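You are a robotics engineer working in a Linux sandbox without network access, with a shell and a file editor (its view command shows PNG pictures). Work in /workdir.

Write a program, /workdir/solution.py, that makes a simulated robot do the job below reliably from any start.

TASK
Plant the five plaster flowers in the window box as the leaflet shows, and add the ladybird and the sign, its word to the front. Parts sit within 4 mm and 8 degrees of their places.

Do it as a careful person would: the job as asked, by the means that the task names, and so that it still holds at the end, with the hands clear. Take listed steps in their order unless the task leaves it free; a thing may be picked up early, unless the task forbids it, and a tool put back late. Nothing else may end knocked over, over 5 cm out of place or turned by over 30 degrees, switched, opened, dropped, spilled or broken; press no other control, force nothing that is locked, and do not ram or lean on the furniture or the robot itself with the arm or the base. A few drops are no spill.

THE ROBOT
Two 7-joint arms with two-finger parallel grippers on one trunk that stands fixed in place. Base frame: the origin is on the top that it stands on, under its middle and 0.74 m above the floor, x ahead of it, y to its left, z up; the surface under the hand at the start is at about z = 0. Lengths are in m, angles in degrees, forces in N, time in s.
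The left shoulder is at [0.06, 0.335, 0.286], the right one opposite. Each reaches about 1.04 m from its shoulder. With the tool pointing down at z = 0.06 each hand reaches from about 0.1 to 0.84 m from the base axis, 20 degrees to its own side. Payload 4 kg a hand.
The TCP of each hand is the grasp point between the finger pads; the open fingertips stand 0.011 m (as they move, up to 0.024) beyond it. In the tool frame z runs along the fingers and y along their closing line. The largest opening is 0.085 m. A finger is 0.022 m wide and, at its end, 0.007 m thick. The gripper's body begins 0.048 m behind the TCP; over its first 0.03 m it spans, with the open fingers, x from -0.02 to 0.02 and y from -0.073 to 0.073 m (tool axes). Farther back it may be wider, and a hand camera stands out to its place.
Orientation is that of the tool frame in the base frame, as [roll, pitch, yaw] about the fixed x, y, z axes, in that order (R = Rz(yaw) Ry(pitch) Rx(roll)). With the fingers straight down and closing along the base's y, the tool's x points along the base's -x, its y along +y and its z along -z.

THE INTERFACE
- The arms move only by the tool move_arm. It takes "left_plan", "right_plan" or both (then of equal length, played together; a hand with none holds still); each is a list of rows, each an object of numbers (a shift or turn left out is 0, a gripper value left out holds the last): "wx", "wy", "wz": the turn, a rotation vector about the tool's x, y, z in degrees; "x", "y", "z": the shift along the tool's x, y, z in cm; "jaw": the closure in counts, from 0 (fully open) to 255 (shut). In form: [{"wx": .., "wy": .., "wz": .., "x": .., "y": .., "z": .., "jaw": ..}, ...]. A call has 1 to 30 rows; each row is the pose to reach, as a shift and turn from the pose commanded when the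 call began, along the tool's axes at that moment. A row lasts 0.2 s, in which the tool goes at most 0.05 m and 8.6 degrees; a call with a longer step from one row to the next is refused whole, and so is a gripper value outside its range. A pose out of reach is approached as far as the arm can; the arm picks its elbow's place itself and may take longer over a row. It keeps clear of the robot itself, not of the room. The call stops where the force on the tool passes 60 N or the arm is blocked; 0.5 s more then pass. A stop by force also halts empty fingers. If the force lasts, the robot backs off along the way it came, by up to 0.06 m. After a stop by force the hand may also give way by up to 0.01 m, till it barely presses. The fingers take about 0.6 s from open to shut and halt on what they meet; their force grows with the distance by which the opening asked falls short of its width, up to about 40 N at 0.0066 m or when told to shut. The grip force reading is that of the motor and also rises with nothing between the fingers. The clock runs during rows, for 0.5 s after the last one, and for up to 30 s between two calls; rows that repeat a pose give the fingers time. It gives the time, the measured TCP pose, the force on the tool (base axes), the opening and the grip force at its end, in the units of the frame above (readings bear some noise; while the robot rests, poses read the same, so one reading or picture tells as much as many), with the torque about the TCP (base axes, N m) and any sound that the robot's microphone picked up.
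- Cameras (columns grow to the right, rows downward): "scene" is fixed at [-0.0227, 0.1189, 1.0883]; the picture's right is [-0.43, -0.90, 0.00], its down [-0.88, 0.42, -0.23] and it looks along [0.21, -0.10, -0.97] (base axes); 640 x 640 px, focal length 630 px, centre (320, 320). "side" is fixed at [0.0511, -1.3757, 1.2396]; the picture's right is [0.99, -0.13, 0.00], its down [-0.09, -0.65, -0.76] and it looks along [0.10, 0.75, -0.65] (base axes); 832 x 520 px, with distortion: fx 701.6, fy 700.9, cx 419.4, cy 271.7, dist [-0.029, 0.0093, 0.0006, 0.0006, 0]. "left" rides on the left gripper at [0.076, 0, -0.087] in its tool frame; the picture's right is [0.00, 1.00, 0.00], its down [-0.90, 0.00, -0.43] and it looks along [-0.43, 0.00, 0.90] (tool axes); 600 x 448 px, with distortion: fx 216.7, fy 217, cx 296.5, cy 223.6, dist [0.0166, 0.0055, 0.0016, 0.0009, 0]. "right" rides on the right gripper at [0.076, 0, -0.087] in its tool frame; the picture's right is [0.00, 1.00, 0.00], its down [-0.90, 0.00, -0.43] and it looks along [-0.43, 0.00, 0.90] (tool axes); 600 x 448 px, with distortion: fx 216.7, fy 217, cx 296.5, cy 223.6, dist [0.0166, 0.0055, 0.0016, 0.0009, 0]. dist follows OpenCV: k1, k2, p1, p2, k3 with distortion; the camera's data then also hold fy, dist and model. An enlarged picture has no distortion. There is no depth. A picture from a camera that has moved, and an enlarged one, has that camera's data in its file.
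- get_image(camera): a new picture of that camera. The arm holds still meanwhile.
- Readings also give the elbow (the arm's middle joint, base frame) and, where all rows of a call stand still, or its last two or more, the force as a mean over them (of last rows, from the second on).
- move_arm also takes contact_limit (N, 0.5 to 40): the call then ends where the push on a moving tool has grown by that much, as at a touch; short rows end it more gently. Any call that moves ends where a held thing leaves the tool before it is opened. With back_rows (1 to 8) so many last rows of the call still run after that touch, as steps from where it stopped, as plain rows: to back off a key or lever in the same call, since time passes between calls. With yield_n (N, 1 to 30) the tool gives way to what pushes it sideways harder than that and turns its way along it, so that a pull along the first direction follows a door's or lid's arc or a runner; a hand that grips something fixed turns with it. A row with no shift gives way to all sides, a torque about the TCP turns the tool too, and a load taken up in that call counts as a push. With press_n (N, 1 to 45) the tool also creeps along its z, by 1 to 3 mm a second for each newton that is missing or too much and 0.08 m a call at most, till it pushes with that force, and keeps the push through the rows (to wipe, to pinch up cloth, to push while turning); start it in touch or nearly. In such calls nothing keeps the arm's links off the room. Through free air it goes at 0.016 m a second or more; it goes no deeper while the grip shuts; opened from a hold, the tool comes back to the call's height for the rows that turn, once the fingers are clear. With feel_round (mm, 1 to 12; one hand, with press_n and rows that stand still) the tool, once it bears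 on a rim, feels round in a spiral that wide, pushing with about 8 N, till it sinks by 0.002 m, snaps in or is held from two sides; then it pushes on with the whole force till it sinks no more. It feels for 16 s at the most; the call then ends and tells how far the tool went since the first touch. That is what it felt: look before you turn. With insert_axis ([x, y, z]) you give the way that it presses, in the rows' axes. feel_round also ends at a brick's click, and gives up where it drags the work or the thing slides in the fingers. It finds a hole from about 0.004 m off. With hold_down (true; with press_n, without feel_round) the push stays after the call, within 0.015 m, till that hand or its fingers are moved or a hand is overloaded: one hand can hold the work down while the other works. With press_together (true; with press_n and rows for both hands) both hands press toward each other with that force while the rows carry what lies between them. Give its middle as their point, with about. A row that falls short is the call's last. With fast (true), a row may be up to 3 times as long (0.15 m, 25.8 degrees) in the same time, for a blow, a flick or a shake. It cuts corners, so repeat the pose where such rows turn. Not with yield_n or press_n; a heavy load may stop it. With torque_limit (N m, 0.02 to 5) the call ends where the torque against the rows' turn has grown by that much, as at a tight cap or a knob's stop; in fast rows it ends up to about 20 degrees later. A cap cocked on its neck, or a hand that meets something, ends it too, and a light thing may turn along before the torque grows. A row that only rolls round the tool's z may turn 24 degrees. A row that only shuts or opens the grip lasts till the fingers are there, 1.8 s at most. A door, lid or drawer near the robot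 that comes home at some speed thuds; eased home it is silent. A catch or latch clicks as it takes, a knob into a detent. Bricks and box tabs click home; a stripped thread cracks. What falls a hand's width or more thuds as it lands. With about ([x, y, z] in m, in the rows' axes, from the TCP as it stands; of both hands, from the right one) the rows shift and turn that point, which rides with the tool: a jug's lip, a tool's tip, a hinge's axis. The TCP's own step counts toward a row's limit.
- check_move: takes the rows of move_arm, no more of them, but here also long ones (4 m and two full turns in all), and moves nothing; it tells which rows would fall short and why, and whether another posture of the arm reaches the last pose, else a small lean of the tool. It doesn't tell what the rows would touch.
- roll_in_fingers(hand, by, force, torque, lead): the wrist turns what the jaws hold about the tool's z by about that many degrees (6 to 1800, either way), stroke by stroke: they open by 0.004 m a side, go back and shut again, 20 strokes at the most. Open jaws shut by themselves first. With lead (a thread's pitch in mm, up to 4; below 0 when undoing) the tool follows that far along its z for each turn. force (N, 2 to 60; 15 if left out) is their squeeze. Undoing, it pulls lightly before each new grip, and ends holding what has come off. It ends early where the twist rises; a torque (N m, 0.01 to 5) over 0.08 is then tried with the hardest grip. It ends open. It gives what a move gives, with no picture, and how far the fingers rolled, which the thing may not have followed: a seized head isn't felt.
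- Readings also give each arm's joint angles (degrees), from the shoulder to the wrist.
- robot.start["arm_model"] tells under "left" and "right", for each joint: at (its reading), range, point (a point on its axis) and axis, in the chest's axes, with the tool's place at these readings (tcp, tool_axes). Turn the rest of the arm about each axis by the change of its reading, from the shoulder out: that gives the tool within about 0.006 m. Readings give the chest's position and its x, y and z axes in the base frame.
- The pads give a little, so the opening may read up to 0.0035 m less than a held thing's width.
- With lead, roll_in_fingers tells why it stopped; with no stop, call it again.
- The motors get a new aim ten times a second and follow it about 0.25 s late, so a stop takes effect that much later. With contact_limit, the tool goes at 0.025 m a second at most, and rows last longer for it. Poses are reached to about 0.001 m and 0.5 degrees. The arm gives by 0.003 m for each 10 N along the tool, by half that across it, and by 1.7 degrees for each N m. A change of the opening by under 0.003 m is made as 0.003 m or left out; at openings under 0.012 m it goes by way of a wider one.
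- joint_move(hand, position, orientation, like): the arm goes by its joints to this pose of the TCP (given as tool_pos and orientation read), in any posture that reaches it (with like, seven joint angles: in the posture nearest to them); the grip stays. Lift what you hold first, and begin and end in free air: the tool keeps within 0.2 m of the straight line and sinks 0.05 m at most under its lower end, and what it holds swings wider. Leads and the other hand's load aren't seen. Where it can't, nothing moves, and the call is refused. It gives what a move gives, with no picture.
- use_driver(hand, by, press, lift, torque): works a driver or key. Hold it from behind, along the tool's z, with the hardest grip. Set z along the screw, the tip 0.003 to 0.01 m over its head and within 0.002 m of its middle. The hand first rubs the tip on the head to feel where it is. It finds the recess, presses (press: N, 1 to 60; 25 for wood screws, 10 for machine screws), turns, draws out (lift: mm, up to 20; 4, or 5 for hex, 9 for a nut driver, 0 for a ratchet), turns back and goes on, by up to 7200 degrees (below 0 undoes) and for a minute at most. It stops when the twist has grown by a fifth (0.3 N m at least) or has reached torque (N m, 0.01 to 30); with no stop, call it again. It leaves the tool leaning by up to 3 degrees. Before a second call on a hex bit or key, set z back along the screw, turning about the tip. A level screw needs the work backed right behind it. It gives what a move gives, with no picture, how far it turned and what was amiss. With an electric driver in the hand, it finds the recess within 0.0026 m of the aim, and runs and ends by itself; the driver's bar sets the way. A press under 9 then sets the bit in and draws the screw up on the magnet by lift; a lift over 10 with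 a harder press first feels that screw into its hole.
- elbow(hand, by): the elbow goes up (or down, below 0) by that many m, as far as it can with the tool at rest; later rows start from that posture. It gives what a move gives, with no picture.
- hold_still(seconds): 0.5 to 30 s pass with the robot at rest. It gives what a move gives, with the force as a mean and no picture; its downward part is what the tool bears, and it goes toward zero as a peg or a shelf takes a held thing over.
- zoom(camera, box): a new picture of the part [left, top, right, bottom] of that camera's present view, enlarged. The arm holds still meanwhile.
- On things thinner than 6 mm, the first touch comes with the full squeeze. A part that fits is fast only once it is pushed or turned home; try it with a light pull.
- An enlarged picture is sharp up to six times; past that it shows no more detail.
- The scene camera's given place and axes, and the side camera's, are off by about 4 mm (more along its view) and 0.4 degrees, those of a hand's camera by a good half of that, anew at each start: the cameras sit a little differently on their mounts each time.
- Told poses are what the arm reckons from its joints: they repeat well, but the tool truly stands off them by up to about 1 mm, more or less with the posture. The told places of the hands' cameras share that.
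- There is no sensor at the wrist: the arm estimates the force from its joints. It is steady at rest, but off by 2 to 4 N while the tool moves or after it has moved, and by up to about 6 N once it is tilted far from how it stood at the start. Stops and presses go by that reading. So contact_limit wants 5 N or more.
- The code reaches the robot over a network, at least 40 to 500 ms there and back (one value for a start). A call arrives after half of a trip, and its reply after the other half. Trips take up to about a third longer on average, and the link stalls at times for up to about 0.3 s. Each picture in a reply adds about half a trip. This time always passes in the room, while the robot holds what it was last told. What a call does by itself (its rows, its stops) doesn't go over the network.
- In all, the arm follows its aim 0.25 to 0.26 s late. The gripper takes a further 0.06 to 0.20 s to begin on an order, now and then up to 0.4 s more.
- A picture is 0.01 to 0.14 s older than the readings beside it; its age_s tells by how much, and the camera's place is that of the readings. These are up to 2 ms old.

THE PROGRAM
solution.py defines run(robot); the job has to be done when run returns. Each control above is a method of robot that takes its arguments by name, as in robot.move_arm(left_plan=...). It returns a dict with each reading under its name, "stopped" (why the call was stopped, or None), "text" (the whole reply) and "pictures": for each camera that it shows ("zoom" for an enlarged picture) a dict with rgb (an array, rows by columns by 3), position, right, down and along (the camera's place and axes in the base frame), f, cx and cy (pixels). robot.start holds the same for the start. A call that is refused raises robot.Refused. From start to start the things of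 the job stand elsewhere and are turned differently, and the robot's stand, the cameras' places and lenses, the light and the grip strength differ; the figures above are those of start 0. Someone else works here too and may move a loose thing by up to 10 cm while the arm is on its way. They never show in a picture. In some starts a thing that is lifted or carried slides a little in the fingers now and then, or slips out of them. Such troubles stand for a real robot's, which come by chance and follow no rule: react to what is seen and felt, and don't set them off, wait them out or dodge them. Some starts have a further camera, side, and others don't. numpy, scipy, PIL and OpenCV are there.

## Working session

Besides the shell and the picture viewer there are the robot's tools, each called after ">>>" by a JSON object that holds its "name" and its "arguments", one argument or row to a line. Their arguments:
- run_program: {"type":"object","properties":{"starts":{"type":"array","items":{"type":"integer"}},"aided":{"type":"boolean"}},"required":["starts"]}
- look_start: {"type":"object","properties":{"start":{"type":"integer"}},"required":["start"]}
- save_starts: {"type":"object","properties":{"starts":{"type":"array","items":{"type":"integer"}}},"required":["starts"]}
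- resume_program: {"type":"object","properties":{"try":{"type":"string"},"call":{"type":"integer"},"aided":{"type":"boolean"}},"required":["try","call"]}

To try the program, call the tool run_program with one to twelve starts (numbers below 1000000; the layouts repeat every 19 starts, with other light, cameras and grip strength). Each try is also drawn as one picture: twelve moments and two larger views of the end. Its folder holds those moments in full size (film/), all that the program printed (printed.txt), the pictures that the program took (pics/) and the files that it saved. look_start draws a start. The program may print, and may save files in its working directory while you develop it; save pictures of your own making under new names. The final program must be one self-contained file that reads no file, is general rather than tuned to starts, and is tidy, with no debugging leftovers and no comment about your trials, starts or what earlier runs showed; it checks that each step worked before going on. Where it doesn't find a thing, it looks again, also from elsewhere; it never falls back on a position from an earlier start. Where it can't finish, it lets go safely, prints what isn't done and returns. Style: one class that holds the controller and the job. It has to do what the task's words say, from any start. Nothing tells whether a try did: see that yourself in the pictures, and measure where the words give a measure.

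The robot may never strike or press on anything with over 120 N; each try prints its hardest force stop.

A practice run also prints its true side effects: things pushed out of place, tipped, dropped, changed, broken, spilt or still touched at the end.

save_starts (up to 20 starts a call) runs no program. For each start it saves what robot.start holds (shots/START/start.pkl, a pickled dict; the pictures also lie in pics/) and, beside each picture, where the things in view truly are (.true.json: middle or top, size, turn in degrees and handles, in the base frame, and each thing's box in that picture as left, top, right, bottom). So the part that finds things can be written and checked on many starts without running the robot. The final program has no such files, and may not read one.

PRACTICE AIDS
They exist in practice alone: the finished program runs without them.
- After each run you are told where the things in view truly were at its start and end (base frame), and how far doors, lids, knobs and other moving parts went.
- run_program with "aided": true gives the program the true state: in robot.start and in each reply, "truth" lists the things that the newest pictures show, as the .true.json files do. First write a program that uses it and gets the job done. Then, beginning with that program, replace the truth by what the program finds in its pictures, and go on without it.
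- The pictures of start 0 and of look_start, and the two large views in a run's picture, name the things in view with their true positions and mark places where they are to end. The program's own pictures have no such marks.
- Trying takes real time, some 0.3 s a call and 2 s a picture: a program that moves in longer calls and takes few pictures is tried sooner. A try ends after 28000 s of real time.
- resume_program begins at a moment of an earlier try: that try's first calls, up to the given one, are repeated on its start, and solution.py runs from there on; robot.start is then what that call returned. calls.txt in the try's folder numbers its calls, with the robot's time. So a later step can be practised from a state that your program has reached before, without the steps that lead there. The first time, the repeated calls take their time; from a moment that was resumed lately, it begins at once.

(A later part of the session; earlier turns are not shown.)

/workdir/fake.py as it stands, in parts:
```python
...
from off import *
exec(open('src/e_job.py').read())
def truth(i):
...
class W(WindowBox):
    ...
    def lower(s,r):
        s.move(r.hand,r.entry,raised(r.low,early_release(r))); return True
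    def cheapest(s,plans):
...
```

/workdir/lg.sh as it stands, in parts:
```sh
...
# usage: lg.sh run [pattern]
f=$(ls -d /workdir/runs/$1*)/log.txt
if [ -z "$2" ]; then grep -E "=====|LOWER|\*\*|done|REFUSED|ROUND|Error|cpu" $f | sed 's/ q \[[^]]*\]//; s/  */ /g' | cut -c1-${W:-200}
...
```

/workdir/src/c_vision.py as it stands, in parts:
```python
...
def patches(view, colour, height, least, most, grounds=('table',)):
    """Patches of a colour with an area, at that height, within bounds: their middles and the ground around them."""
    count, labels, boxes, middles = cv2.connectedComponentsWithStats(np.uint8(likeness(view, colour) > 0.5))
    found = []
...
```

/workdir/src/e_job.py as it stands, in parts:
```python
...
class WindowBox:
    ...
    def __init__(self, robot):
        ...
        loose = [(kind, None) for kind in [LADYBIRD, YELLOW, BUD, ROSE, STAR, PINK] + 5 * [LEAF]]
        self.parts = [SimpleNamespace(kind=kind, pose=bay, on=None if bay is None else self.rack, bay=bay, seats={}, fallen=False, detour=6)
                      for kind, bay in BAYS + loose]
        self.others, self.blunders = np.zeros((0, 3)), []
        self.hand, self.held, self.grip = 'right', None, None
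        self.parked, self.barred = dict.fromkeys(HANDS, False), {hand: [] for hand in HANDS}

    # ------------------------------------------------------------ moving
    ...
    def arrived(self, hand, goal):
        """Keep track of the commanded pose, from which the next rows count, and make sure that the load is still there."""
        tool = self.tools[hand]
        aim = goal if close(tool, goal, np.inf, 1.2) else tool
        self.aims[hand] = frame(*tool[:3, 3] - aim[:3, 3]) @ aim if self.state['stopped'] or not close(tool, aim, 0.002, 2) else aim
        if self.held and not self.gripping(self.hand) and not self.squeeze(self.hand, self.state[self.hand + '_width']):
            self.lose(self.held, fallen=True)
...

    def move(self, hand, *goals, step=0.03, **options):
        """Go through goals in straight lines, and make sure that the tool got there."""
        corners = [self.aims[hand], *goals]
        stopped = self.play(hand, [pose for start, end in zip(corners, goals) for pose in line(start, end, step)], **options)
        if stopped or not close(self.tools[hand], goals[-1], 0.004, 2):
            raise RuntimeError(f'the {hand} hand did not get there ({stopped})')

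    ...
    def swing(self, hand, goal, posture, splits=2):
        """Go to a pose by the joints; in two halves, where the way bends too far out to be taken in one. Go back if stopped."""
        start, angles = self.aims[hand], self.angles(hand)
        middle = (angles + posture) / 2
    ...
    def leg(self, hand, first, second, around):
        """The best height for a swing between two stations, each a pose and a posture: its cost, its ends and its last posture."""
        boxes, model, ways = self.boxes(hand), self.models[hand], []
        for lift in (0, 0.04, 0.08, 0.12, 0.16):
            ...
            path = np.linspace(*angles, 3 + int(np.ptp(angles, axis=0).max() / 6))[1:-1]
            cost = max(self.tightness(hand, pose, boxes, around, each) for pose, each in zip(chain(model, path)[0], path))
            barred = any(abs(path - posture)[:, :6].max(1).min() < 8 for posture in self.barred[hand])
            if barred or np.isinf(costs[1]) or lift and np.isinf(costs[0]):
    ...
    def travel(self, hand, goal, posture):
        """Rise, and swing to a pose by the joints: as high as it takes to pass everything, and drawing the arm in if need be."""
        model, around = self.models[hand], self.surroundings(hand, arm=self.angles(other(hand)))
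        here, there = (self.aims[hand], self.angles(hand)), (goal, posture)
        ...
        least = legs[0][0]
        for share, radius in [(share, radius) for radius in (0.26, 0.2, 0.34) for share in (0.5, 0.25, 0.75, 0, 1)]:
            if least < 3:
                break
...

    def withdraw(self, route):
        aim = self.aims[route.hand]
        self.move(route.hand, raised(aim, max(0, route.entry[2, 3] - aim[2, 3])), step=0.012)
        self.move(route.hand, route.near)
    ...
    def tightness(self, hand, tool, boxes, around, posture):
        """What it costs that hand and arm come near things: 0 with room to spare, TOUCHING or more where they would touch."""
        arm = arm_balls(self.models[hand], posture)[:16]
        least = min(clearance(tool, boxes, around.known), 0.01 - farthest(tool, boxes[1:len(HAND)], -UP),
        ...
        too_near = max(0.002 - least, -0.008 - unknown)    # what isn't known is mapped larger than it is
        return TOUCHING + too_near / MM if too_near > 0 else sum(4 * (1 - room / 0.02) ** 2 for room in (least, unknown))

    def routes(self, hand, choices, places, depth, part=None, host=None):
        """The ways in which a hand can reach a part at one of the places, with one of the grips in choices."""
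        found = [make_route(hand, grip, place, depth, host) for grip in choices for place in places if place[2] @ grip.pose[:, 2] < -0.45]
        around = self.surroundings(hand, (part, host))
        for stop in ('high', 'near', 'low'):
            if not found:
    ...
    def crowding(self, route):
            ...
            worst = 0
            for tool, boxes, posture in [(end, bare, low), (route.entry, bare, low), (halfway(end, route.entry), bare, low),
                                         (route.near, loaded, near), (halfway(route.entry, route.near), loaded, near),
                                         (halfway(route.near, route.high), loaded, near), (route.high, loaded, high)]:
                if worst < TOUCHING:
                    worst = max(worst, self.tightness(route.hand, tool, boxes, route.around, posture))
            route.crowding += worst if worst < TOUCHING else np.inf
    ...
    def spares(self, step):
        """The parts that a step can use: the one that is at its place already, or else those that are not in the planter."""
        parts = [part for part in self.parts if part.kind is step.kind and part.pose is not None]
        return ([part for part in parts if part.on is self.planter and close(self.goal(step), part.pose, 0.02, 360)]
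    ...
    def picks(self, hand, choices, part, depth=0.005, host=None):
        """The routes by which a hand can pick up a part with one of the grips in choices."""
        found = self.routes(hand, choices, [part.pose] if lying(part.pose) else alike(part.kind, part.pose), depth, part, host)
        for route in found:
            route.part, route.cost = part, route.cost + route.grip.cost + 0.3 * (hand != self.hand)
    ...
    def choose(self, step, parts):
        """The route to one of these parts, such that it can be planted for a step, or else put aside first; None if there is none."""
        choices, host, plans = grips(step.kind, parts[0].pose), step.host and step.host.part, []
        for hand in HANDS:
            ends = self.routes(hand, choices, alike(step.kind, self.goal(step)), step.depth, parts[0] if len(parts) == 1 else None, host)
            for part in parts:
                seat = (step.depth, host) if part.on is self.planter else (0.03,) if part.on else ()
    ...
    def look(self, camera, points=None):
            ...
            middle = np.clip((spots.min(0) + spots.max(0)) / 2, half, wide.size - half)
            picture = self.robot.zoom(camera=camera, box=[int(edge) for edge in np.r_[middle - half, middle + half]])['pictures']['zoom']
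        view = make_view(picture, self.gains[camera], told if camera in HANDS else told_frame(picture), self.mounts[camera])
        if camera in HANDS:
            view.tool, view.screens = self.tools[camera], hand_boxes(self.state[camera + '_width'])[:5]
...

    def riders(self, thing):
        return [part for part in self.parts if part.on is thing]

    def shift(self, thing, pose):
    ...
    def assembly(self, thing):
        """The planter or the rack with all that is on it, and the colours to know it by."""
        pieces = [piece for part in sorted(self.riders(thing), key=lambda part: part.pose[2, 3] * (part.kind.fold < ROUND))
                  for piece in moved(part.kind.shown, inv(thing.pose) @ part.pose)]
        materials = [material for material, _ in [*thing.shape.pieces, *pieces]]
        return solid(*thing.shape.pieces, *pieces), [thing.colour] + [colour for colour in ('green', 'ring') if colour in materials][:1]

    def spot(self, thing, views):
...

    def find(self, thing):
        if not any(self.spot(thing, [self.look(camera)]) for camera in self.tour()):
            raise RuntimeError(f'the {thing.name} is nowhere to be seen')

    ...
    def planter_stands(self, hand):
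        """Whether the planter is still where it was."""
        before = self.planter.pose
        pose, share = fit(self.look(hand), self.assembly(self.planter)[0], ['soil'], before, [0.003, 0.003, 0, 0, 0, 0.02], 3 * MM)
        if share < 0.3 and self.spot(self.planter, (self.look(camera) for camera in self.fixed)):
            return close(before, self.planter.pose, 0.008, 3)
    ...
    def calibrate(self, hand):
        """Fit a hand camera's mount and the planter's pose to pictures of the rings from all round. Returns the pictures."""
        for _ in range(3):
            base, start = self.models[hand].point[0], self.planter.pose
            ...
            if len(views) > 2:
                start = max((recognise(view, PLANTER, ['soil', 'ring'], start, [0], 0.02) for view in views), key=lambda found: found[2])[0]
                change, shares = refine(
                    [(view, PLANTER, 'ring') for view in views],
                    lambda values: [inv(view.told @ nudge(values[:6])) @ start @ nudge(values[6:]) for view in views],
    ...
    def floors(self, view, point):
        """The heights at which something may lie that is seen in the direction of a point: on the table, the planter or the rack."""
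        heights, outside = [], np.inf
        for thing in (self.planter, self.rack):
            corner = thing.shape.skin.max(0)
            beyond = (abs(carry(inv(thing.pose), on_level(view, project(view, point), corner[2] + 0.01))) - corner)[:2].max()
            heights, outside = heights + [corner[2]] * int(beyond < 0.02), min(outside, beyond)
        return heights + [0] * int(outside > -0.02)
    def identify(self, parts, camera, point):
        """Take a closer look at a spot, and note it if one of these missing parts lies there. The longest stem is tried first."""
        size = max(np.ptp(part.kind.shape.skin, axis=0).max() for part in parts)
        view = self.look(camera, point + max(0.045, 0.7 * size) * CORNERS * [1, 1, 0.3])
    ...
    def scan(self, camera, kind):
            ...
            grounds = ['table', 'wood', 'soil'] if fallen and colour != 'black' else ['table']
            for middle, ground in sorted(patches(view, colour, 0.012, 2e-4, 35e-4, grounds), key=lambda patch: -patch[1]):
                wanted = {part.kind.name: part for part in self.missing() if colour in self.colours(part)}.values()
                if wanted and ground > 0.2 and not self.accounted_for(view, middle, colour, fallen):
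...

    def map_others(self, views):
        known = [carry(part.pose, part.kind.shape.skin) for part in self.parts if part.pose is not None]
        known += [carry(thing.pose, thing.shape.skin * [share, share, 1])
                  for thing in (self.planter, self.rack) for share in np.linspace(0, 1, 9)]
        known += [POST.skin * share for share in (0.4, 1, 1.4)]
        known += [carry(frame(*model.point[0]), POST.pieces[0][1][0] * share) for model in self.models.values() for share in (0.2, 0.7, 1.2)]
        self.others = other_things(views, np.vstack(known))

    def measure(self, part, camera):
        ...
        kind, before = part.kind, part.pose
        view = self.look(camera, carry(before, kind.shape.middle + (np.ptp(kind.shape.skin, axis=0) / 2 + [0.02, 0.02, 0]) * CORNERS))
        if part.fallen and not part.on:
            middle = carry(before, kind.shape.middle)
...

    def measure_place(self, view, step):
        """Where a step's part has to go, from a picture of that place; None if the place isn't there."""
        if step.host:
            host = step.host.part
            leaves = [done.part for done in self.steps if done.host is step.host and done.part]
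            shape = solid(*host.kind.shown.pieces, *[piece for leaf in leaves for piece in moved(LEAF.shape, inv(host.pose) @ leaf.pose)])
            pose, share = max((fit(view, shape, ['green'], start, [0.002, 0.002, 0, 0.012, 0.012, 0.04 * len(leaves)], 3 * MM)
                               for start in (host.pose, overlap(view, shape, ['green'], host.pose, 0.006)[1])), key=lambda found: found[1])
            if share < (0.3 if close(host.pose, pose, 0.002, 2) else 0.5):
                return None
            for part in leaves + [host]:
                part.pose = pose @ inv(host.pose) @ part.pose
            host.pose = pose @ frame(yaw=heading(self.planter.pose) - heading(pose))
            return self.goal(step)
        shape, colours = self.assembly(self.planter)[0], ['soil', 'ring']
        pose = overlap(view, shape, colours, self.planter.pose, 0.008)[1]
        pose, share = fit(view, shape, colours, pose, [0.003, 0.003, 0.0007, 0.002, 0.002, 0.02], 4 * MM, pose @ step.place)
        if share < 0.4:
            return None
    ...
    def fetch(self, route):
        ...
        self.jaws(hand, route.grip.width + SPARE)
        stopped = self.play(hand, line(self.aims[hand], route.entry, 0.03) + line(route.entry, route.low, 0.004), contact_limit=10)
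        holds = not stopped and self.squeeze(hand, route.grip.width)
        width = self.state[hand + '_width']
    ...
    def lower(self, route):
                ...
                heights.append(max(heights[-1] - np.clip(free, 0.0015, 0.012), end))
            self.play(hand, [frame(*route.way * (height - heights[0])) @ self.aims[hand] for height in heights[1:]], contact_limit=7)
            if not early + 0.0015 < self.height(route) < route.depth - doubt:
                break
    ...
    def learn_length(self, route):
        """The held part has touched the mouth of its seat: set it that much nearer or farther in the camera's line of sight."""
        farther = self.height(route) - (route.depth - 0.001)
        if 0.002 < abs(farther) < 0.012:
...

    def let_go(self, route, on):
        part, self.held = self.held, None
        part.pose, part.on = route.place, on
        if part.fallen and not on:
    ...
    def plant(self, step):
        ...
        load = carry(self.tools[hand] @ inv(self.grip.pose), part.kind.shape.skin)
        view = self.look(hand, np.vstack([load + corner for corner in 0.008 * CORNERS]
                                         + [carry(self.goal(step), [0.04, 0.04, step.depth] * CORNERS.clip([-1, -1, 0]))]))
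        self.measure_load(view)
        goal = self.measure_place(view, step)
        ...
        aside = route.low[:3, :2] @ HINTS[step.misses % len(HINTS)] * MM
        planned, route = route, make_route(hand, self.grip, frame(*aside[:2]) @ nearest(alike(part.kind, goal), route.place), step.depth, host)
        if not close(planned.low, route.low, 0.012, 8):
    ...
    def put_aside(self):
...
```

```bash
cd /workdir && cat > /tmp/p.py <<'EOF'
import sys; sys.path.insert(0,'/workdir')
from sub import sub
sub('src/e_job.py',[
("""        self.parts = [SimpleNamespace(kind=kind, pose=bay, on=None if bay is None else self.rack, bay=bay, seats={}, fallen=False, detour=6)
                      for kind, bay in BAYS + loose]
        self.others, self.blunders = np.zeros((0, 3)), []
        self.hand, self.held, self.grip = 'right', None, None
        self.parked, self.barred = dict.fromkeys(HANDS, False), {hand: [] for hand in HANDS}
""","""        # A part's pose is None while it is missing. detour is the cost of putting it aside to take it in another grip.
        self.parts = [SimpleNamespace(kind=kind, pose=bay, on=None if bay is None else self.rack, bay=bay, seats={},
                                      fallen=False, detour=6) for kind, bay in BAYS + loose]
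        self.others = np.zeros((0, 3))                  # points on things that are no part of the job
        self.blunders = []                              # poses at which a route has come to nothing
        self.barred = {hand: [] for hand in HANDS}      # postures in which an arm has been stopped
        self.parked = dict.fromkeys(HANDS, False)
        self.hand, self.held, self.grip = 'right', None, None
"""),
('''        """Keep track of the commanded pose, from which the next rows count, and make sure that the load is still there."""
''','''        """Keep track of the commanded pose, from which the next rows count, and check that the load is still there."""
'''),
("""        self.aims[hand] = frame(*tool[:3, 3] - aim[:3, 3]) @ aim if self.state['stopped'] or not close(tool, aim, 0.002, 2) else aim
""","""        if self.state['stopped'] or not close(tool, aim, 0.002, 2):
            aim = frame(*tool[:3, 3] - aim[:3, 3]) @ aim
        self.aims[hand] = aim
"""),
('''    def move(self, hand, *goals, step=0.03, **options):
        """Go through goals in straight lines, and make sure that the tool got there."""
        corners = [self.aims[hand], *goals]
        stopped = self.play(hand, [pose for start, end in zip(corners, goals) for pose in line(start, end, step)], **options)
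        if stopped or not close(self.tools[hand], goals[-1], 0.004, 2):
''','''    def move(self, hand, goal, step=0.03):
        """Go to a pose in a straight line, and make sure that the tool got there."""
        stopped = self.play(hand, line(self.aims[hand], goal, step))
        if stopped or not close(self.tools[hand], goal, 0.004, 2):
'''),
('''        """Go to a pose by the joints; in two halves, where the way bends too far out to be taken in one. Go back if stopped."""
''','''        """Go to a pose by the joints, in halves where the way bends too far out for one call. Go back if stopped."""
'''),
('''        """The best height for a swing between two stations, each a pose and a posture: its cost, its ends and its last posture."""
''','''        """The best swing between two stations (each a pose and a posture): its cost, ends and last posture."""
'''),
("""            cost = max(self.tightness(hand, pose, boxes, around, each) for pose, each in zip(chain(model, path)[0], path))
""","""            cost = max(self.tightness(hand, pose, boxes, around, posture)
                       for pose, posture in zip(chain(model, path)[0], path))
"""),
('''        """Rise, and swing to a pose by the joints: as high as it takes to pass everything, and drawing the arm in if need be."""
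''','''        """Rise and swing to a pose, as high as it takes to pass everything, and drawing the arm in if need be."""
'''),
("""        for share, radius in [(share, radius) for radius in (0.26, 0.2, 0.34) for share in (0.5, 0.25, 0.75, 0, 1)]:
""","""        for radius, share in product((0.26, 0.2, 0.34), (0.5, 0.25, 0.75, 0, 1)):
"""),
("    def withdraw(self, route):\n",'    def withdraw(self, route):\n        """Go back along a route, to where its end is looked at from."""\n'),
('''        """What it costs that hand and arm come near things: 0 with room to spare, TOUCHING or more where they would touch."""
''','''        """The cost of coming near things: 0 with room to spare, TOUCHING or more where hand or arm would touch."""
'''),
("""        return TOUCHING + too_near / MM if too_near > 0 else sum(4 * (1 - room / 0.02) ** 2 for room in (least, unknown))
""","""        if too_near > 0:
            return TOUCHING + too_near / MM
        return sum(4 * (1 - room / 0.02) ** 2 for room in (least, unknown))
"""),
("""        found = [make_route(hand, grip, place, depth, host) for grip in choices for place in places if place[2] @ grip.pose[:, 2] < -0.45]
""","""        found = [make_route(hand, grip, place, depth, host) for grip in choices for place in places
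                 if place[2] @ grip.pose[:, 2] < -0.45]
"""),
("""            for tool, boxes, posture in [(end, bare, low), (route.entry, bare, low), (halfway(end, route.entry), bare, low),
                                         (route.near, loaded, near), (halfway(route.entry, route.near), loaded, near),
                                         (halfway(route.near, route.high), loaded, near), (route.high, loaded, high)]:
""","""            for tool, boxes, posture in [
                    (end, bare, low), (route.entry, bare, low), (halfway(end, route.entry), bare, low),
                    (route.near, loaded, near), (halfway(route.entry, route.near), loaded, near),
                    (halfway(route.near, route.high), loaded, near), (route.high, loaded, high)]:
"""),
('''        """The parts that a step can use: the one that is at its place already, or else those that are not in the planter."""
''','''        """The parts that a step can use: the one at its place already, or else those that are not in the planter."""
'''),
("""        found = self.routes(hand, choices, [part.pose] if lying(part.pose) else alike(part.kind, part.pose), depth, part, host)
""","""        places = [part.pose] if lying(part.pose) else alike(part.kind, part.pose)
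        found = self.routes(hand, choices, places, depth, part, host)
"""),
('''        """The route to one of these parts, such that it can be planted for a step, or else put aside first; None if there is none."""
        choices, host, plans = grips(step.kind, parts[0].pose), step.host and step.host.part, []
        for hand in HANDS:
            ends = self.routes(hand, choices, alike(step.kind, self.goal(step)), step.depth, parts[0] if len(parts) == 1 else None, host)
''','''        """The best route to one of these parts, to plant it for a step or to put it aside first; None if none."""
        choices, host, plans = grips(step.kind, parts[0].pose), step.host and step.host.part, []
        places, only = alike(step.kind, self.goal(step)), parts[0] if len(parts) == 1 else None
        for hand in HANDS:
            ends = self.routes(hand, choices, places, step.depth, only, host)
'''),
("""            picture = self.robot.zoom(camera=camera, box=[int(edge) for edge in np.r_[middle - half, middle + half]])['pictures']['zoom']
        view = make_view(picture, self.gains[camera], told if camera in HANDS else told_frame(picture), self.mounts[camera])
""","""            box = [int(edge) for edge in np.r_[middle - half, middle + half]]
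            picture = self.robot.zoom(camera=camera, box=box)['pictures']['zoom']
        told = told if camera in HANDS else told_frame(picture)
        view = make_view(picture, self.gains[camera], told, self.mounts[camera])
"""),
("    def riders(self, thing):\n",'    def riders(self, thing):\n        """The parts that are in the planter or the rack."""\n'),
("""        pieces = [piece for part in sorted(self.riders(thing), key=lambda part: part.pose[2, 3] * (part.kind.fold < ROUND))
                  for piece in moved(part.kind.shown, inv(thing.pose) @ part.pose)]
        materials = [material for material, _ in [*thing.shape.pieces, *pieces]]
        return solid(*thing.shape.pieces, *pieces), [thing.colour] + [colour for colour in ('green', 'ring') if colour in materials][:1]
""","""        pieces = list(thing.shape.pieces)
        for part in sorted(self.riders(thing), key=lambda part: part.pose[2, 3] * (part.kind.fold < ROUND)):
            pieces += moved(part.kind.shown, inv(thing.pose) @ part.pose)
        materials = [material for material, _ in pieces]
        return solid(*pieces), [thing.colour] + [colour for colour in ('green', 'ring') if colour in materials][:1]
"""),
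("    def find(self, thing):\n",'    def find(self, thing):\n        """Look for the planter or the rack from ever more places."""\n'),
("""        before = self.planter.pose
        pose, share = fit(self.look(hand), self.assembly(self.planter)[0], ['soil'], before, [0.003, 0.003, 0, 0, 0, 0.02], 3 * MM)
""","""        before, shape = self.planter.pose, self.assembly(self.planter)[0]
        _, share = fit(self.look(hand), shape, ['soil'], before, [0.003, 0.003, 0, 0, 0, 0.02], 3 * MM)
"""),
('''        """Fit a hand camera's mount and the planter's pose to pictures of the rings from all round. Returns the pictures."""
''','''        """Fit a hand camera's mount and the planter's pose to views of the rings from all round. Returns the views."""
'''),
("""                start = max((recognise(view, PLANTER, ['soil', 'ring'], start, [0], 0.02) for view in views), key=lambda found: found[2])[0]
""","""                start = max((recognise(view, PLANTER, ['soil', 'ring'], start, [0], 0.02) for view in views),
                            key=lambda found: found[2])[0]
"""),
('''        """The heights at which something may lie that is seen in the direction of a point: on the table, the planter or the rack."""
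''','''        """The heights at which a thing seen in the direction of a point may lie: on planter, rack or table."""
'''),
("""            beyond = (abs(carry(inv(thing.pose), on_level(view, project(view, point), corner[2] + 0.01))) - corner)[:2].max()
""","""            on_top = on_level(view, project(view, point), corner[2] + 0.01)
            beyond = (abs(carry(inv(thing.pose), on_top)) - corner)[:2].max()
"""),
('''        """Take a closer look at a spot, and note it if one of these missing parts lies there. The longest stem is tried first."""
''','''        """Take a closer look at a spot, and note the first of these missing parts that fits what lies there."""
'''),
("""            for middle, ground in sorted(patches(view, colour, 0.012, 2e-4, 35e-4, grounds), key=lambda patch: -patch[1]):
""","""            found = patches(view, colour, 0.012, 2e-4, 35e-4, grounds)
            for middle, ground in sorted(found, key=lambda patch: -patch[1]):
"""),
("    def map_others(self, views):\n",'    def map_others(self, views):\n        """Map what stands on the table besides the things of the job, the post and the bases of the arms."""\n'),
("""        known += [carry(frame(*model.point[0]), POST.pieces[0][1][0] * share) for model in self.models.values() for share in (0.2, 0.7, 1.2)]
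""","""        known += [np.c_[circle(radius, *model.point[0, :2]), np.zeros(24)]
                  for model in self.models.values() for radius in (0.01, 0.035, 0.06)]
"""),
("""        view = self.look(camera, carry(before, kind.shape.middle + (np.ptp(kind.shape.skin, axis=0) / 2 + [0.02, 0.02, 0]) * CORNERS))
""","""        half = np.ptp(kind.shape.skin, axis=0) / 2 + [0.02, 0.02, 0]
        view = self.look(camera, carry(before, kind.shape.middle + half * CORNERS))
"""),
('''    def measure_place(self, view, step):
        """Where a step's part has to go, from a picture of that place; None if the place isn't there."""
        if step.host:
            host = step.host.part
            leaves = [done.part for done in self.steps if done.host is step.host and done.part]
            shape = solid(*host.kind.shown.pieces, *[piece for leaf in leaves for piece in moved(LEAF.shape, inv(host.pose) @ leaf.pose)])
            pose, share = max((fit(view, shape, ['green'], start, [0.002, 0.002, 0, 0.012, 0.012, 0.04 * len(leaves)], 3 * MM)
                               for start in (host.pose, overlap(view, shape, ['green'], host.pose, 0.006)[1])), key=lambda found: found[1])
            if share < (0.3 if close(host.pose, pose, 0.002, 2) else 0.5):
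                return None
            for part in leaves + [host]:
                part.pose = pose @ inv(host.pose) @ part.pose
            host.pose = pose @ frame(yaw=heading(self.planter.pose) - heading(pose))
            return self.goal(step)
        shape, colours = self.assembly(self.planter)[0], ['soil', 'ring']
        pose = overlap(view, shape, colours, self.planter.pose, 0.008)[1]
        pose, share = fit(view, shape, colours, pose, [0.003, 0.003, 0.0007, 0.002, 0.002, 0.02], 4 * MM, pose @ step.place)
''','''    def measure_stem(self, view, step):
        """Measure the stem of a step that is done, with its leaves if it has them, and tell whether it is there."""
        stem, leaves = step.part, [done.part for done in self.steps if done.host is step and done.part]
        blades = [piece for leaf in leaves for piece in moved(LEAF.shape, inv(stem.pose) @ leaf.pose)]
        shape, spread = solid(*stem.kind.shown.pieces, *blades), [0.002, 0.002, 0, 0.012, 0.012, 0.04 * len(leaves)]
        starts = stem.pose, overlap(view, shape, ['green'], stem.pose, 0.006)[1]
        fits = [fit(view, shape, ['green'], start, spread, 3 * MM) for start in starts]
        pose, share = max(fits, key=lambda found: found[1])
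        if share < (0.3 if close(stem.pose, pose, 0.002, 2) else 0.5):
            return False
        for leaf in leaves:
            leaf.pose = pose @ inv(stem.pose) @ leaf.pose
        stem.pose = pose @ frame(yaw=heading(self.planter.pose) - heading(pose))
        return True

    def measure_place(self, view, step):
        """Where a step's part has to go, from a picture of that place; None if the place isn't there."""
        if step.host:
            return self.goal(step) if self.measure_stem(view, step.host) else None
        shape, colours = self.assembly(self.planter)[0], ['soil', 'ring']
        pose = overlap(view, shape, colours, self.planter.pose, 0.008)[1]
        spread = [0.003, 0.003, 0.0007, 0.002, 0.002, 0.02]
        pose, share = fit(view, shape, colours, pose, spread, 4 * MM, pose @ step.place)
'''),
("""        stopped = self.play(hand, line(self.aims[hand], route.entry, 0.03) + line(route.entry, route.low, 0.004), contact_limit=10)
""","""        way_down = line(self.aims[hand], route.entry, 0.03) + line(route.entry, route.low, 0.004)
        stopped = self.play(hand, way_down, contact_limit=10)
"""),
("""            self.play(hand, [frame(*route.way * (height - heights[0])) @ self.aims[hand] for height in heights[1:]], contact_limit=7)
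""","""            poses = [frame(*route.way * (height - heights[0])) @ self.aims[hand] for height in heights[1:]]
            self.play(hand, poses, contact_limit=7)
"""),
('''        """The held part has touched the mouth of its seat: set it that much nearer or farther in the camera's line of sight."""
''','''        """The held part has touched the mouth of its seat: correct its distance along the camera's line of sight."""
'''),
("    def let_go(self, route, on):\n",'    def let_go(self, route, on):\n        """Leave the held part at the end of a route: on the planter, the rack or, with None, the table."""\n'),
("""        view = self.look(hand, np.vstack([load + corner for corner in 0.008 * CORNERS]
                                         + [carry(self.goal(step), [0.04, 0.04, step.depth] * CORNERS.clip([-1, -1, 0]))]))
""","""        seat = carry(self.goal(step), [0.04, 0.04, step.depth] * CORNERS.clip([-1, -1, 0]))
        view = self.look(hand, np.vstack([load + corner for corner in 0.008 * CORNERS] + [seat]))
"""),
("""        planned, route = route, make_route(hand, self.grip, frame(*aside[:2]) @ nearest(alike(part.kind, goal), route.place), step.depth, host)
""","""        place = frame(*aside[:2]) @ nearest(alike(part.kind, goal), route.place)
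        planned, route = route, make_route(hand, self.grip, place, step.depth, host)
"""),
('''        """Set the held part down: in its bay of the rack if it has one and goes in, else on the table, where it is easy to take again."""
''','''        """Set the held part down: in its bay of the rack if it goes in, else on the table, easy to take again."""
'''),
("""            plans = [(0, [end, pick]) for pick in self.routes(self.hand, best, places, depth) for end in ends if end.place is pick.place]
""","""            picks = self.routes(self.hand, best, places, depth)
            plans = [(0, [end, pick]) for pick in picks for end in ends if end.place is pick.place]
"""),
])
sub('fake.py',[("s.move(r.hand,r.entry,raised(r.low,early_release(r))); return True","s.move(r.hand,r.entry); s.move(r.hand,raised(r.low,early_release(r))); return True")])
EOF
python /tmp/p.py; grep -nE '.{121,}' src/[a-e]*.py | cut -d: -f2-; grep -n "self.move(" src/e_job.py; grep -n "\.move(" x2.py xlib.py | head; cat off.py | head -20
```

```text
161:                self.move(hand, start)
164:            self.move(hand, goal)
194:        self.move(route.hand, route.near, step=0.02)
200:        self.move(route.hand, raised(aim, max(0, route.entry[2, 3] - aim[2, 3])), step=0.012)
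201:        self.move(route.hand, route.near)
x2.py:17:            try: self.move(hand, self.aims[hand] @ frame(pitch=-12 - 18 * (self.held.kind is LEAF)))
import pickle,numpy as np,cv2,os
exec(open('src/a_base.py').read()); exec(open('src/b_shapes.py').read()); exec(open('src/c_vision.py').read()); exec(open('src/d_arm.py').read())
np.set_printoptions(precision=3,suppress=True,linewidth=170)
from grid import grid
def load(run): return pickle.load(open(f'runs/{run}/log.pkl','rb'))
def start(i): return pickle.load(open(f'shots/{i}/start.pkl','rb'))
def gains(i,h): return white_balance(start(i)['pictures'][h]['rgb'])
def toolpose(st,h): return frame(*st[h+'_tool_pos'],*st[h+'_orientation'][::-1])
def overlay(view,items,scale=1):
    im=view.rgb[...,::-1].copy()
    im=cv2.resize(im,None,fx=scale,fy=scale,interpolation=cv2.INTER_CUBIC)
    for shape,T,col in items:
        sp,n,_=border(view,shape,inv(view.pose)@T,col)
        for p in (sp+.5)*scale-.5: cv2.circle(im,tuple(np.int32(p*16)),12,(255,0,255) if col not in('pink','purple','red') else (0,255,255),-1,cv2.LINE_AA,4)
    return im
def ortho(view,T,size,res):
    X,Y=np.meshgrid(np.arange(-size[0]/2,size[0]/2,res)+res/2,-(np.arange(-size[1]/2,size[1]/2,res)+res/2))
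    return sample(view.rgb,project(view,carry(T,np.stack([X,Y,0*X],-1))))[...,::-1].copy()
def ticks(im,size,res,step):
    for a in np.arange(-int(size[0]/2/step),int(size[0]/2/step)+1)*step:
```

```bash
cd /workdir && python build.py && cat > lint.py <<'EOF'
import ast,builtins,collections,re
src=open('solution.py').read(); T=ast.parse(src)
top={}
for n in T.body:
    if isinstance(n,(ast.FunctionDef,ast.ClassDef)): top[n.name]=n
    elif isinstance(n,ast.Assign):
        for t in n.targets:
            for m in ast.walk(t):
                if isinstance(m,ast.Name): top[m.id]=n
    elif isinstance(n,(ast.Import,ast.ImportFrom)):
        for a in n.names: top[a.asname or a.name]=n
loads=collections.Counter(m.id for m in ast.walk(T) if isinstance(m,ast.Name) and isinstance(m.ctx,ast.Load))
attrs=collections.Counter(m.attr for m in ast.walk(T) if isinstance(m,ast.Attribute))
print('unused top',[k for k in top if not loads[k]])
C=top['WindowBox']; print('unused methods',[f.name for f in C.body if isinstance(f,ast.FunctionDef) and not attrs[f.name]])
for f in [n for n in T.body if isinstance(n,ast.FunctionDef)]+[f for f in C.body if isinstance(f,ast.FunctionDef)]:
    st={m.id for m in ast.walk(f) if isinstance(m,ast.Name) and isinstance(m.ctx,ast.Store)}|{a.arg for m in ast.walk(f) if isinstance(m,ast.arguments) for a in m.args+m.kwonlyargs+[x for x in (m.vararg,m.kwarg) if x]}|{m.name for m in ast.walk(f) if isinstance(m,(ast.FunctionDef,ast.ExceptHandler)) and m is not f}
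    ld={m.id for m in ast.walk(f) if isinstance(m,ast.Name) and isinstance(m.ctx,ast.Load)}
    und=[k for k in ld if k not in st and k not in top and not hasattr(builtins,k)]
    un=[k for k in st if k not in ld and k not in('_','self')]; sh=[k for k in st if k in top or hasattr(builtins,k) and k!='_']
    if und or un or sh: print(f.name,'undefined',und,'unused',un,'shadows',sh)
print('no docstring',[f.name for f in [n for n in T.body if isinstance(n,ast.FunctionDef)]+[f for f in C.body if isinstance(f,ast.FunctionDef)] if not ast.get_docstring(f)])
EOF
python lint.py; (python fake.py 3 > /tmp/new3.txt 2>&1; python fake.py 7 >> /tmp/new3.txt 2>&1) & (mkdir -p /tmp/old && cd /tmp/old && rm -rf src && cp -r /workdir/src_033 src && ln -sfn /workdir/shots shots && cp /workdir/{off,fake,grid}.py . && python fake.py 3 > /tmp/old3.txt 2>&1; python fake.py 7 >> /tmp/old3.txt 2>&1); wait; diff /tmp/old3.txt /tmp/new3.txt; tail -5 /tmp/new3.txt
```

```text
1664 lines
unused top ['run']
unused methods ['__init__']
patches undefined [] unused ['count'] shadows []
22c22
<   cpu 33 sim 503 []
---
>   cpu 32 sim 503 []
41c41
<   cpu 18 sim 516 []
---
>   cpu 19 sim 516 []
  pink daisy     [l c0.1 t0.0 l0 w38] [l c0.1 t0.0 l0 w38]
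  purple bud     [l c1.0 t0.5 l0 w40] [l c0.0 t0.0 l0 w40]
  blue star      [r c0.5 t0.0 l0 w38] [r c0.1 t0.0 l0 w38]
  red rose       [l c0.6 t0.0 l0 w39] [l c0.2 t0.0 l0 w39]
  cpu 19 sim 516 []Traceback (most recent call last):
  File "/workdir/lint.py", line 20, in <module>
    un=[k for k in st if k not in ld and k not in('_','self')]; sh=[k for k in st if k in top or hasattr(builtins,k) and k!='_']
                                                                                                 ~~~~~~~^^^^^^^^^^^^
TypeError: attribute name must be string, not 'NoneType'
```

```bash
cd /workdir && sed -i 's/and m is not f}/and m is not f and m.name}/' lint.py && sed -i 's/    count, labels, boxes, middles = cv2/    _, labels, boxes, middles = cv2/' src/c_vision.py && python build.py && python lint.py; cat x2.py; cat xlib.py | head -40
```

```text
1664 lines
unused top ['run']
unused methods ['__init__']
no docstring ['frame', 'raised', 'heading', 'halfway', 'wrap', 'circle', 'oblong', 'make_head', 'make_stem', 'project', 'sample', 'other', 'arm_model', 'run', '__init__', 'note', 'angles', 'boxes', 'jaws', 'gripping', 'joint_move', 'park', 'missing', 'run']

# practice harness: let some parts go on their way, and leave the rest to the program
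_h = dict(rng=None, todo={}, n=0)
def _drop(self):
    hand = self.hand; w = self.state[hand + '_width']
    log('DROP', self.held.kind.name, _pose(self.tools[hand] @ inv(self.grip.pose)))
    self.jaws(hand, w + .007); self.jaws(hand, max(w - BITE, .003))
    self.arrived(hand, self.aims[hand])
_sw = WindowBox.swing
def _swing(self, hand, goal, posture, splits=2):
    if self.held and hand == self.hand and id(self.held) in _h['todo']:
        share = _h['todo'].pop(id(self.held))
        if share > .1:
            mid = self.angles(hand) + share * (posture - self.angles(hand))
            _sw(self, hand, chain(self.models[hand], mid[None])[0][0], mid)
        if self.held.kind.fold == 24 or self.held.kind is SIGN or self.held.kind is LEAF:
            try: self.move(hand, self.aims[hand] @ frame(pitch=-12 - 18 * (self.held.kind is LEAF)))
            except RuntimeError: pass
        _drop(self)
    return _sw(self, hand, goal, posture, splits)
WindowBox.swing = _swing
_rl = recognise_fallen
def recognise_fallen(view, kind, point, floors, before=None):
    t0 = time.process_time(); o = _rl(view, kind, point, floors, before)
    if _now['n'] > 700: raise KeyboardInterrupt
    if o[1] + o[2] < .9: log('  loose-', kind.name)
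    else:
        log('  loose?', kind.name, _pose(o[0]), f'tilt {np.degrees(np.arccos(np.clip(o[0][2,2],-1,1))):.0f} cover {o[1]:.2f} share {o[2]:.2f} cpu {time.process_time()-t0:.1f}')
        _h['n'] += 1
        pickle.dump(dict(view={k: v for k, v in vars(view).items() if k not in ('sure',)}, kind=kind.name, point=point, before=before, floors=floors, out=o), open(f"loose{_now['n']:04d}_{_h['n']}.pkl", 'wb'))
        _fits[:] = [(view, kind.shape, [kind.colour], o[0], o[2])]; _show(f"loose{_h['n']}"); _fits.clear()
    return o
def run(robot):
    box = _now['box'] = WindowBox(_Rec(robot))
    rng = np.random.default_rng(int(abs(robot.start['left_tool_pos'][0]) * 1e5))
    P = box.parts
    chosen = [P[rng.integers(4, 7)], P[rng.integers(4)], P[rng.integers(12, 17)], P[rng.integers(7, 12)]]
    _h['todo'] = {id(p): (0 if rng.random() < .3 else rng.uniform(.1, .9)) for p in chosen}
    try: box.run()
    except BaseException:
        log(traceback.format_exc()); print('harness: call cap')
    log(f'cpu {time.process_time():.0f}')
import numpy as np, cv2, pickle, time
from scipy.spatial.transform import Rotation as Rot
np.set_printoptions(precision=4,suppress=True,linewidth=160)
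def Rz(a): return Rot.from_euler('z',a,degrees=True).as_matrix()
def down(yaw,tilt=0,roll=0):
    """tool x toward azimuth yaw; tilt>0 swings the fingers toward tool +x"""
    return Rz(yaw)@np.diag([1.,-1,-1])@Rot.from_euler('y',tilt,degrees=True).as_matrix()@Rot.from_euler('x',roll,degrees=True).as_matrix()
CAM=np.array([0.076,0,-0.087])
class X:
    def __init__(s,robot):
        s.r=robot; s.st=robot.start; s.log=[]; s.cam={k:v for k,v in robot.start['pictures'].items()}; s.truth=robot.start.get('truth')
    def pose(s,h):
        return np.array(s.st[h+'_tool_pos']),Rot.from_euler('xyz',s.st[h+'_orientation'],degrees=True).as_matrix()
    def upd(s,r,h,tag=''):
        s.st=r
        extra=[l for l in r['text'].split('\n') if not l.startswith(('left_','right_','chest','time'))and 'joints allow' not in l]
        print(tag,h,'t',r['time'],r[h+'_tool_pos'],r[h+'_orientation'],'q',r[h+'_joint angles'],'e',r[h+'_elbow'],'F',r[h+'_wrist_force'],'w',r[h+'_width'],r[h+'_grasp_force'],extra)
        return r
    def rows(s,h,p,R,jaw=None,step=4.5,hold=2,astep=8):
        p0,R0=s.pose(h)
        if p is None:p=p0
        if R is None:R=R0
        d=R0.T@(np.array(p)-p0)*100; w=Rot.from_matrix(R0.T@R).as_rotvec(degrees=True)
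        n=int(max(np.linalg.norm(d)/step,np.linalg.norm(w)/astep))+1
        rows=[dict(x=d[0]*k/n,y=d[1]*k/n,z=d[2]*k/n,wx=w[0]*k/n,wy=w[1]*k/n,wz=w[2]*k/n) for k in list(range(1,n+1))+[n]*hold]
        if jaw is not None:
            for r in rows:r['jaw']=jaw
        return rows[:30]
    def go(s,h,p=None,R=None,jaw=None,step=4.5,hold=2,**kw):
        return s.upd(s.r.move_arm(**{h+'_plan':s.rows(h,p,R,jaw,step,hold)},**kw),h,'go')
    def jaw(s,h,j):
        return s.upd(s.r.move_arm(**{h+'_plan':[dict(jaw=j)]}),h,'jaw')
    def jm(s,h,p,R,like=None):
        kw={} if like is None else dict(like=[float(v) for v in like])
        try:
            return s.upd(s.r.joint_move(hand=h,position=[float(v) for v in p],orientation=[float(v) for v in Rot.from_matrix(R).as_euler('xyz',degrees=True)],**kw),h,'jm')
        except s.r.Refused as e: print('refused',e)
    def keep(s,pic,tag,h):
        s.log.append(dict(pic=pic,tag=tag,hand=h,st={k:v for k,v in s.st.items() if k not in('pictures','text')}))
        return pic
```

```bash
cd /workdir && for s in "031_start75 34 60" "032_start52 36 52" "027_start63 36 50" "025_start52 36 50"; do set -- $s; echo "--- $1"; awk -v a=$2 -v b=$3 '$1>=a && $1<=b' runs/$1/log.txt | grep -vE "scan|loose|spot" | sed 's/ q \[[^]]*\]//; s/  */ /g' | cut -c1-170; done
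```

```text
--- 031_start75
 34 84.4 jm l [472. 80.3 331.4] [-179.6, 0.8, -98.4] F [1.1, -0.5, 1.5] w 85.1 0.0
 35 88.0 jm l [ 239.1 -287.8 212.5] [179.7, 0.0, 164.1] F [0.3, 1.0, 1.2] w 85.1 0.0
 36 90.0 mv l [ 238.4 -287.3 97.9] [179.7, -0.1, 164.2] F [-0.3, 0.0, 0.8] w 85.1 0.0
 37 90.0 measure ladybird True [237.2 -287.7 -0.0 y73.5 lean0.0] (-0.8 1.4 -0.0 | 0.0 0.0 -0.4) [0.99, 0.99, 0.99, 0.46]
 38 91.8 jaw l [ 238.4 -287.4 98.3] [179.8, -0.1, 164.2] F [-0.4, 0.0, 0.7] w 45.2 0.1
 39 95.6 feel l [ 237.5 -287.6 27.5] [179.8, 0.0, 163.7] F [0.5, -0.2, 1.2] w 45.2 0.0
 40 97.3 jaw l [ 237.5 -287.6 27.6] [179.8, 0.0, 163.7] F [0.3, -0.2, 1.3] w 30.7 22.8
 41 98.3 mv l [ 237.3 -288. 37.9] [179.8, 0.0, 163.7] F [-0.7, 0.5, -0.2] w 30.7 22.6
 42 99.5 mv l [ 237.3 -287.2 98.3] [-179.9, 0.1, 163.7] F [2.0, 0.8, 1.4] w 26.1 0.1 stopped in row 3 (left hand): the held thing left the tool; the commanded pose is now
 43 100.7 jaw l [ 237.3 -287.2 98.3] [-179.9, 0.1, 163.7] F [2.1, 0.8, 1.3] w 20.8 0.3
 44 101.5 jaw l [ 237.3 -287.2 98.2] [-179.9, 0.1, 163.7] F [1.9, 0.9, 1.4] w 15.8 0.0
 45 102.7 jaw l [ 237.3 -287.1 98.2] [-179.9, 0.1, 163.7] F [1.9, 0.7, 1.3] w 44.9 0.0
 45 102.7 ** ladybird: it has left the fingers
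 47 102.7 plan 1.55 ('left', '[265.4 -264.1 27.7 y148.2 lean0.0]', 'w 31 tight 0.00')
 48 111.2 mv l [ 237.7 -287.2 207.7] [-179.9, 0.2, 163.7] F [0.4, 0.3, 0.5] w 44.9 0.0
 49 113.0 jm l [ 265.8 -264.1 212.8] [-179.9, 0.0, 148.2] F [-1.1, 0.7, 0.3] w 44.9 0.2
 50 115.0 mv l [ 265.4 -264.3 97.9] [-179.9, 0.0, 148.2] F [-1.3, -0.1, 1.5] w 44.9 0.0
 51 115.0 measure ladybird True [265.5 -263.9 0.0 y57.8 lean0.0] (0.1 0.1 0.0 | 0.0 0.0 -0.4) [0.26, 0.27, 0.31, 0.35, 0.99, 0.99, 0.99, 0.99]
 52 120.5 jaw l [ 265.3 -264.3 98.1] [-179.9, 0.0, 148.2] F [-1.2, -0.1, 1.4] w 44.9 0.1
 53 124.3 feel l [ 265.1 -264. 27.3] [-179.9, 0.0, 147.7] F [-0.8, -0.5, 1.9] w 44.9 0.0
 54 125.9 jaw l [ 265.1 -264. 27.4] [-179.9, 0.0, 147.7] F [-0.5, -0.3, 1.9] w 30.7 21.9
 55 127.6 mv l [ 265.2 -263.6 37.5] [-179.9, 0.0, 147.7] F [0.1, -0.4, 0.1] w 29.0 17.3
 56 129.0 mv l [ 265.3 -264.4 97.1] [-179.9, 0.0, 147.7] F [-0.9, -0.2, 0.2] w 29.0 17.0
 56 129.0 plan 1.36 ('left', '[318.1 -38.2 67.4 y-6.7 lean0.0]', 'w 31 tight 1.15')
 57 130.6 mv l [ 265.7 -264.3 212.3] [-179.9, 0.0, 147.7] F [-2.2, 1.3, 0.8] w 29.0 17.5
 58 131.3 jm l [ 265.6 -264.3 212.5] [-179.9, 0.0, 147.7] F [-2.2, 1.4, 0.9] w 23.8 0.0 heard: thud stopped (left hand): the held thing left the tool; the commanded pose 
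 59 132.3 jaw l [ 265.6 -264.3 212.5] [-179.9, 0.0, 147.7] F [-2.1, 1.4, 0.9] w 18.5 0.1
 60 133.2 jaw l [ 265.7 -264.3 212.4] [-179.9, 0.0, 147.7] F [-2.2, 1.2, 1.0] w 13.5 0.1
--- 032_start52
 38 82.5 jm r [300.4 -50.3 239.7] [179.9, 0.0, 0.0] F [0.4, -1.0, 1.7] w 85.1 0.0
 40 82.5 ===== ladybird x 88 cpu 13
 40 82.5 plan 1.68 ('right', '[249.3 -114.8 28.2 y104.7 lean15.0]', 'w 31 tight 0.00')
 41 93.3 jm r [245.6 -99.8 221.2] [-179.9, 15.1, 104.9] F [0.3, -1.1, 1.1] w 85.1 0.1
 42 95.5 mv r [245.4 -99.9 96.2] [-179.9, 15.1, 104.9] F [0.8, -0.6, 1.6] w 85.1 0.2
 43 95.5 measure ladybird True [249.9 -115.7 -0.0 y14.5 lean0.0] (0.3 0.9 0.0 | 0.0 0.0 -0.3) [0.99, 0.99, 0.98, 0.5]
 44 97.5 jaw r [ 245.4 -100. 96.1] [-179.9, 15.1, 104.9] F [0.8, -0.6, 1.7] w 45.1 0.0
 45 101.4 feel r [ 249.5 -114.1 28.3] [-179.8, 15.1, 104.4] F [1.2, 0.2, 1.2] w 45.1 0.0
 46 102.4 jaw r [ 249.4 -114.2 28.2] [-179.8, 15.1, 104.4] F [1.2, 0.2, 1.2] w 30.7 18.4
 47 103.4 mv r [ 249.4 -114.5 37.9] [-179.8, 15.1, 104.4] F [1.2, -0.5, 1.0] w 30.7 18.7
 48 104.8 mv r [244.9 -99.2 96. ] [-179.8, 15.2, 104.4] F [0.6, 0.4, 0.8] w 30.7 19.0
 48 104.8 plan 0.99 ('right', '[271.3 63.0 68.2 y-1.3 lean15.1]', 'w 31 tight 0.90')
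 49 106.4 mv r [245.2 -98.9 209. ] [179.9, 14.7, 104.4] F [0.9, 0.0, 0.8] w 25.2 0.1 heard: thud stopped in row 5 (right hand): the held thing left the tool; the commande
 50 107.4 jaw r [245.3 -98.8 208.9] [179.9, 14.8, 104.4] F [0.6, 0.3, 0.7] w 20.4 0.2
 51 108.5 jaw r [245.3 -98.8 208.9] [179.9, 14.8, 104.4] F [0.6, 0.2, 0.8] w 15.5 0.1
 52 109.7 jaw r [245.3 -98.8 208.8] [179.9, 14.8, 104.4] F [0.6, 0.2, 0.7] w 44.4 0.1
 52 109.7 ** ladybird: it has left the fingers
--- 027_start63
 36 87.9 measure ladybird True [346.3 -203.6 -0.0 y-87.1 lean0.0] (-0.3 0.2 0.0 | 0.0 0.0 -0.3) [0.99, 1.0, 0.99, 0.46]
 37 89.9 jaw r [ 346. -203.7 97.6] [180.0, 0.1, 2.9] F [1.9, 0.5, -0.5] w 45.2 0.1
 38 93.8 feel r [ 346.1 -203.8 27.5] [180.0, 0.1, 2.9] F [0.0, 0.7, 0.0] w 45.2 0.0
 39 95.1 jaw r [ 346.1 -203.8 27.4] [180.0, 0.1, 2.9] F [0.0, 0.6, 0.0] w 30.8 25.9
 40 96.2 mv r [ 346. -203.8 38. ] [180.0, 0.1, 2.9] F [0.7, 2.0, -4.0] w 30.8 26.0
 41 97.6 mv r [ 346.3 -204.2 97.9] [180.0, 0.1, 2.9] F [0.9, 1.2, -2.1] w 30.8 25.8
 41 97.6 plan 1.27 ('right', '[334.3 -51.0 67.4 y-4.9 lean0.1]', 'w 31 tight 1.24')
 42 99.8 mv r [ 346.4 -203.4 212.6] [-179.9, 0.3, 2.9] F [-3.1, -0.5, -1.5] w 30.0 19.2
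 43 102.2 jm r [334.4 -50.3 212.7] [-180.0, 0.1, -4.7] F [-1.8, 1.1, -1.7] w 30.0 19.2
 44 103.9 mv r [334.4 -51.4 138.5] [-180.0, 0.1, -4.7] F [-0.4, 0.1, -1.8] w 30.4 18.2
 45 103.9 load (-0.4 0.7 -0.1 | -0.0 -0.0 -2.1) tool axes (-0.7 0.4 -0.1 | 0.0 0.0 -2.1) [0.96, 0.96, 0.96, 0.96, 0.15]
 45 103.9 place [334.8 -51.2 39.9 y-94.9 lean0.1] planter [365.2 36.8 0.0 y-90.5 lean0.0] rel (0.1 0.3 -0.1 | -0.1 0.0 0.0) [1.0, 0.99]
 46 107.8 feel r [333.6 -51.6 78.3] [179.8, 0.3, -2.7] F [-1.9, -0.2, -0.9] w 30.4 19.5
 47 110.5 feel r [334. -51.5 69.3] [179.8, 0.3, -2.7] F [0.4, 0.1, -0.2] w 30.4 18.7 stopped in row 10 (right hand): TOUCH
 48 111.9 feel r [334. -51.5 69.3] [179.8, 0.3, -2.7] F [-0.5, 0.5, -0.4] w 30.4 19.1 stopped in row 4 (right hand): TOUCH
 49 113.3 feel r [334. -51.5 69.3] [179.8, 0.3, -2.7] F [0.1, 0.9, -0.3] w 30.4 19.7 stopped in row 4 (right hand): TOUCH
 49 113.3 LOWER True off (0.1 0.1 1.9 | -0.1 -0.3 0.1) early 0.0
 50 113.3 stands True [0.53]
--- 025_start52
 38 79.8 jm r [299.7 -50.3 239.5] [179.9, 0.1, -0.1] F [1.2, -1.0, 1.4] w 85.1 0.0
 40 79.8 ===== ladybird x 88 cpu 9
 40 79.8 plan 1.44 ('right', '[248.2 -112.0 28.2 y104.7 lean15.0]', 'w 31 tight 0.00')
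 41 88.4 jm r [243.8 -96.8 221.4] [179.8, 14.7, 104.5] F [0.4, 0.1, 0.5] w 85.1 0.1
 42 90.6 mv r [243.9 -97.1 96. ] [180.0, 15.0, 104.9] F [1.4, -0.9, 0.7] w 85.1 0.1
 43 90.6 measure ladybird True [249.6 -116.0 -0.0 y14.6 lean0.0] (0.2 0.6 0.0 | 0.0 0.0 -0.1) [0.99, 0.99, 0.99, 0.47]
 44 92.4 jaw r [244. -97.1 96.2] [-180.0, 14.9, 104.8] F [1.4, -0.9, 0.6] w 45.1 0.0
 45 96.3 feel r [ 248.2 -112. 28.3] [180.0, 14.9, 104.9] F [0.0, -1.0, 1.8] w 45.1 0.1
 46 97.3 jaw r [ 248.2 -112. 28.3] [180.0, 14.9, 104.9] F [-0.1, -0.9, 2.0] w 30.7 18.6
 47 98.3 mv r [ 248.3 -111.5 37.8] [180.0, 14.9, 104.8] F [1.0, 0.0, 0.5] w 30.7 18.6
 48 99.7 mv r [243.9 -97. 96.2] [180.0, 14.9, 104.8] F [1.4, 0.0, 1.7] w 30.7 18.5
 48 99.7 plan 0.77 ('right', '[273.8 62.8 68.3 y-1.3 lean14.9]', 'w 31 tight 0.69')
 49 101.6 mv r [244. -95.9 221.6] [-180.0, 14.9, 104.9] F [-0.1, -0.1, 0.3] w 30.7 18.1
 50 106.7 jm r [289.5 62.6 221.7] [179.9, 15.0, -1.1] F [0.9, -0.6, 1.5] w 30.7 18.6
```

```bash
cd /workdir && python build.py dev x2.py
```

```text
1814 lines
```

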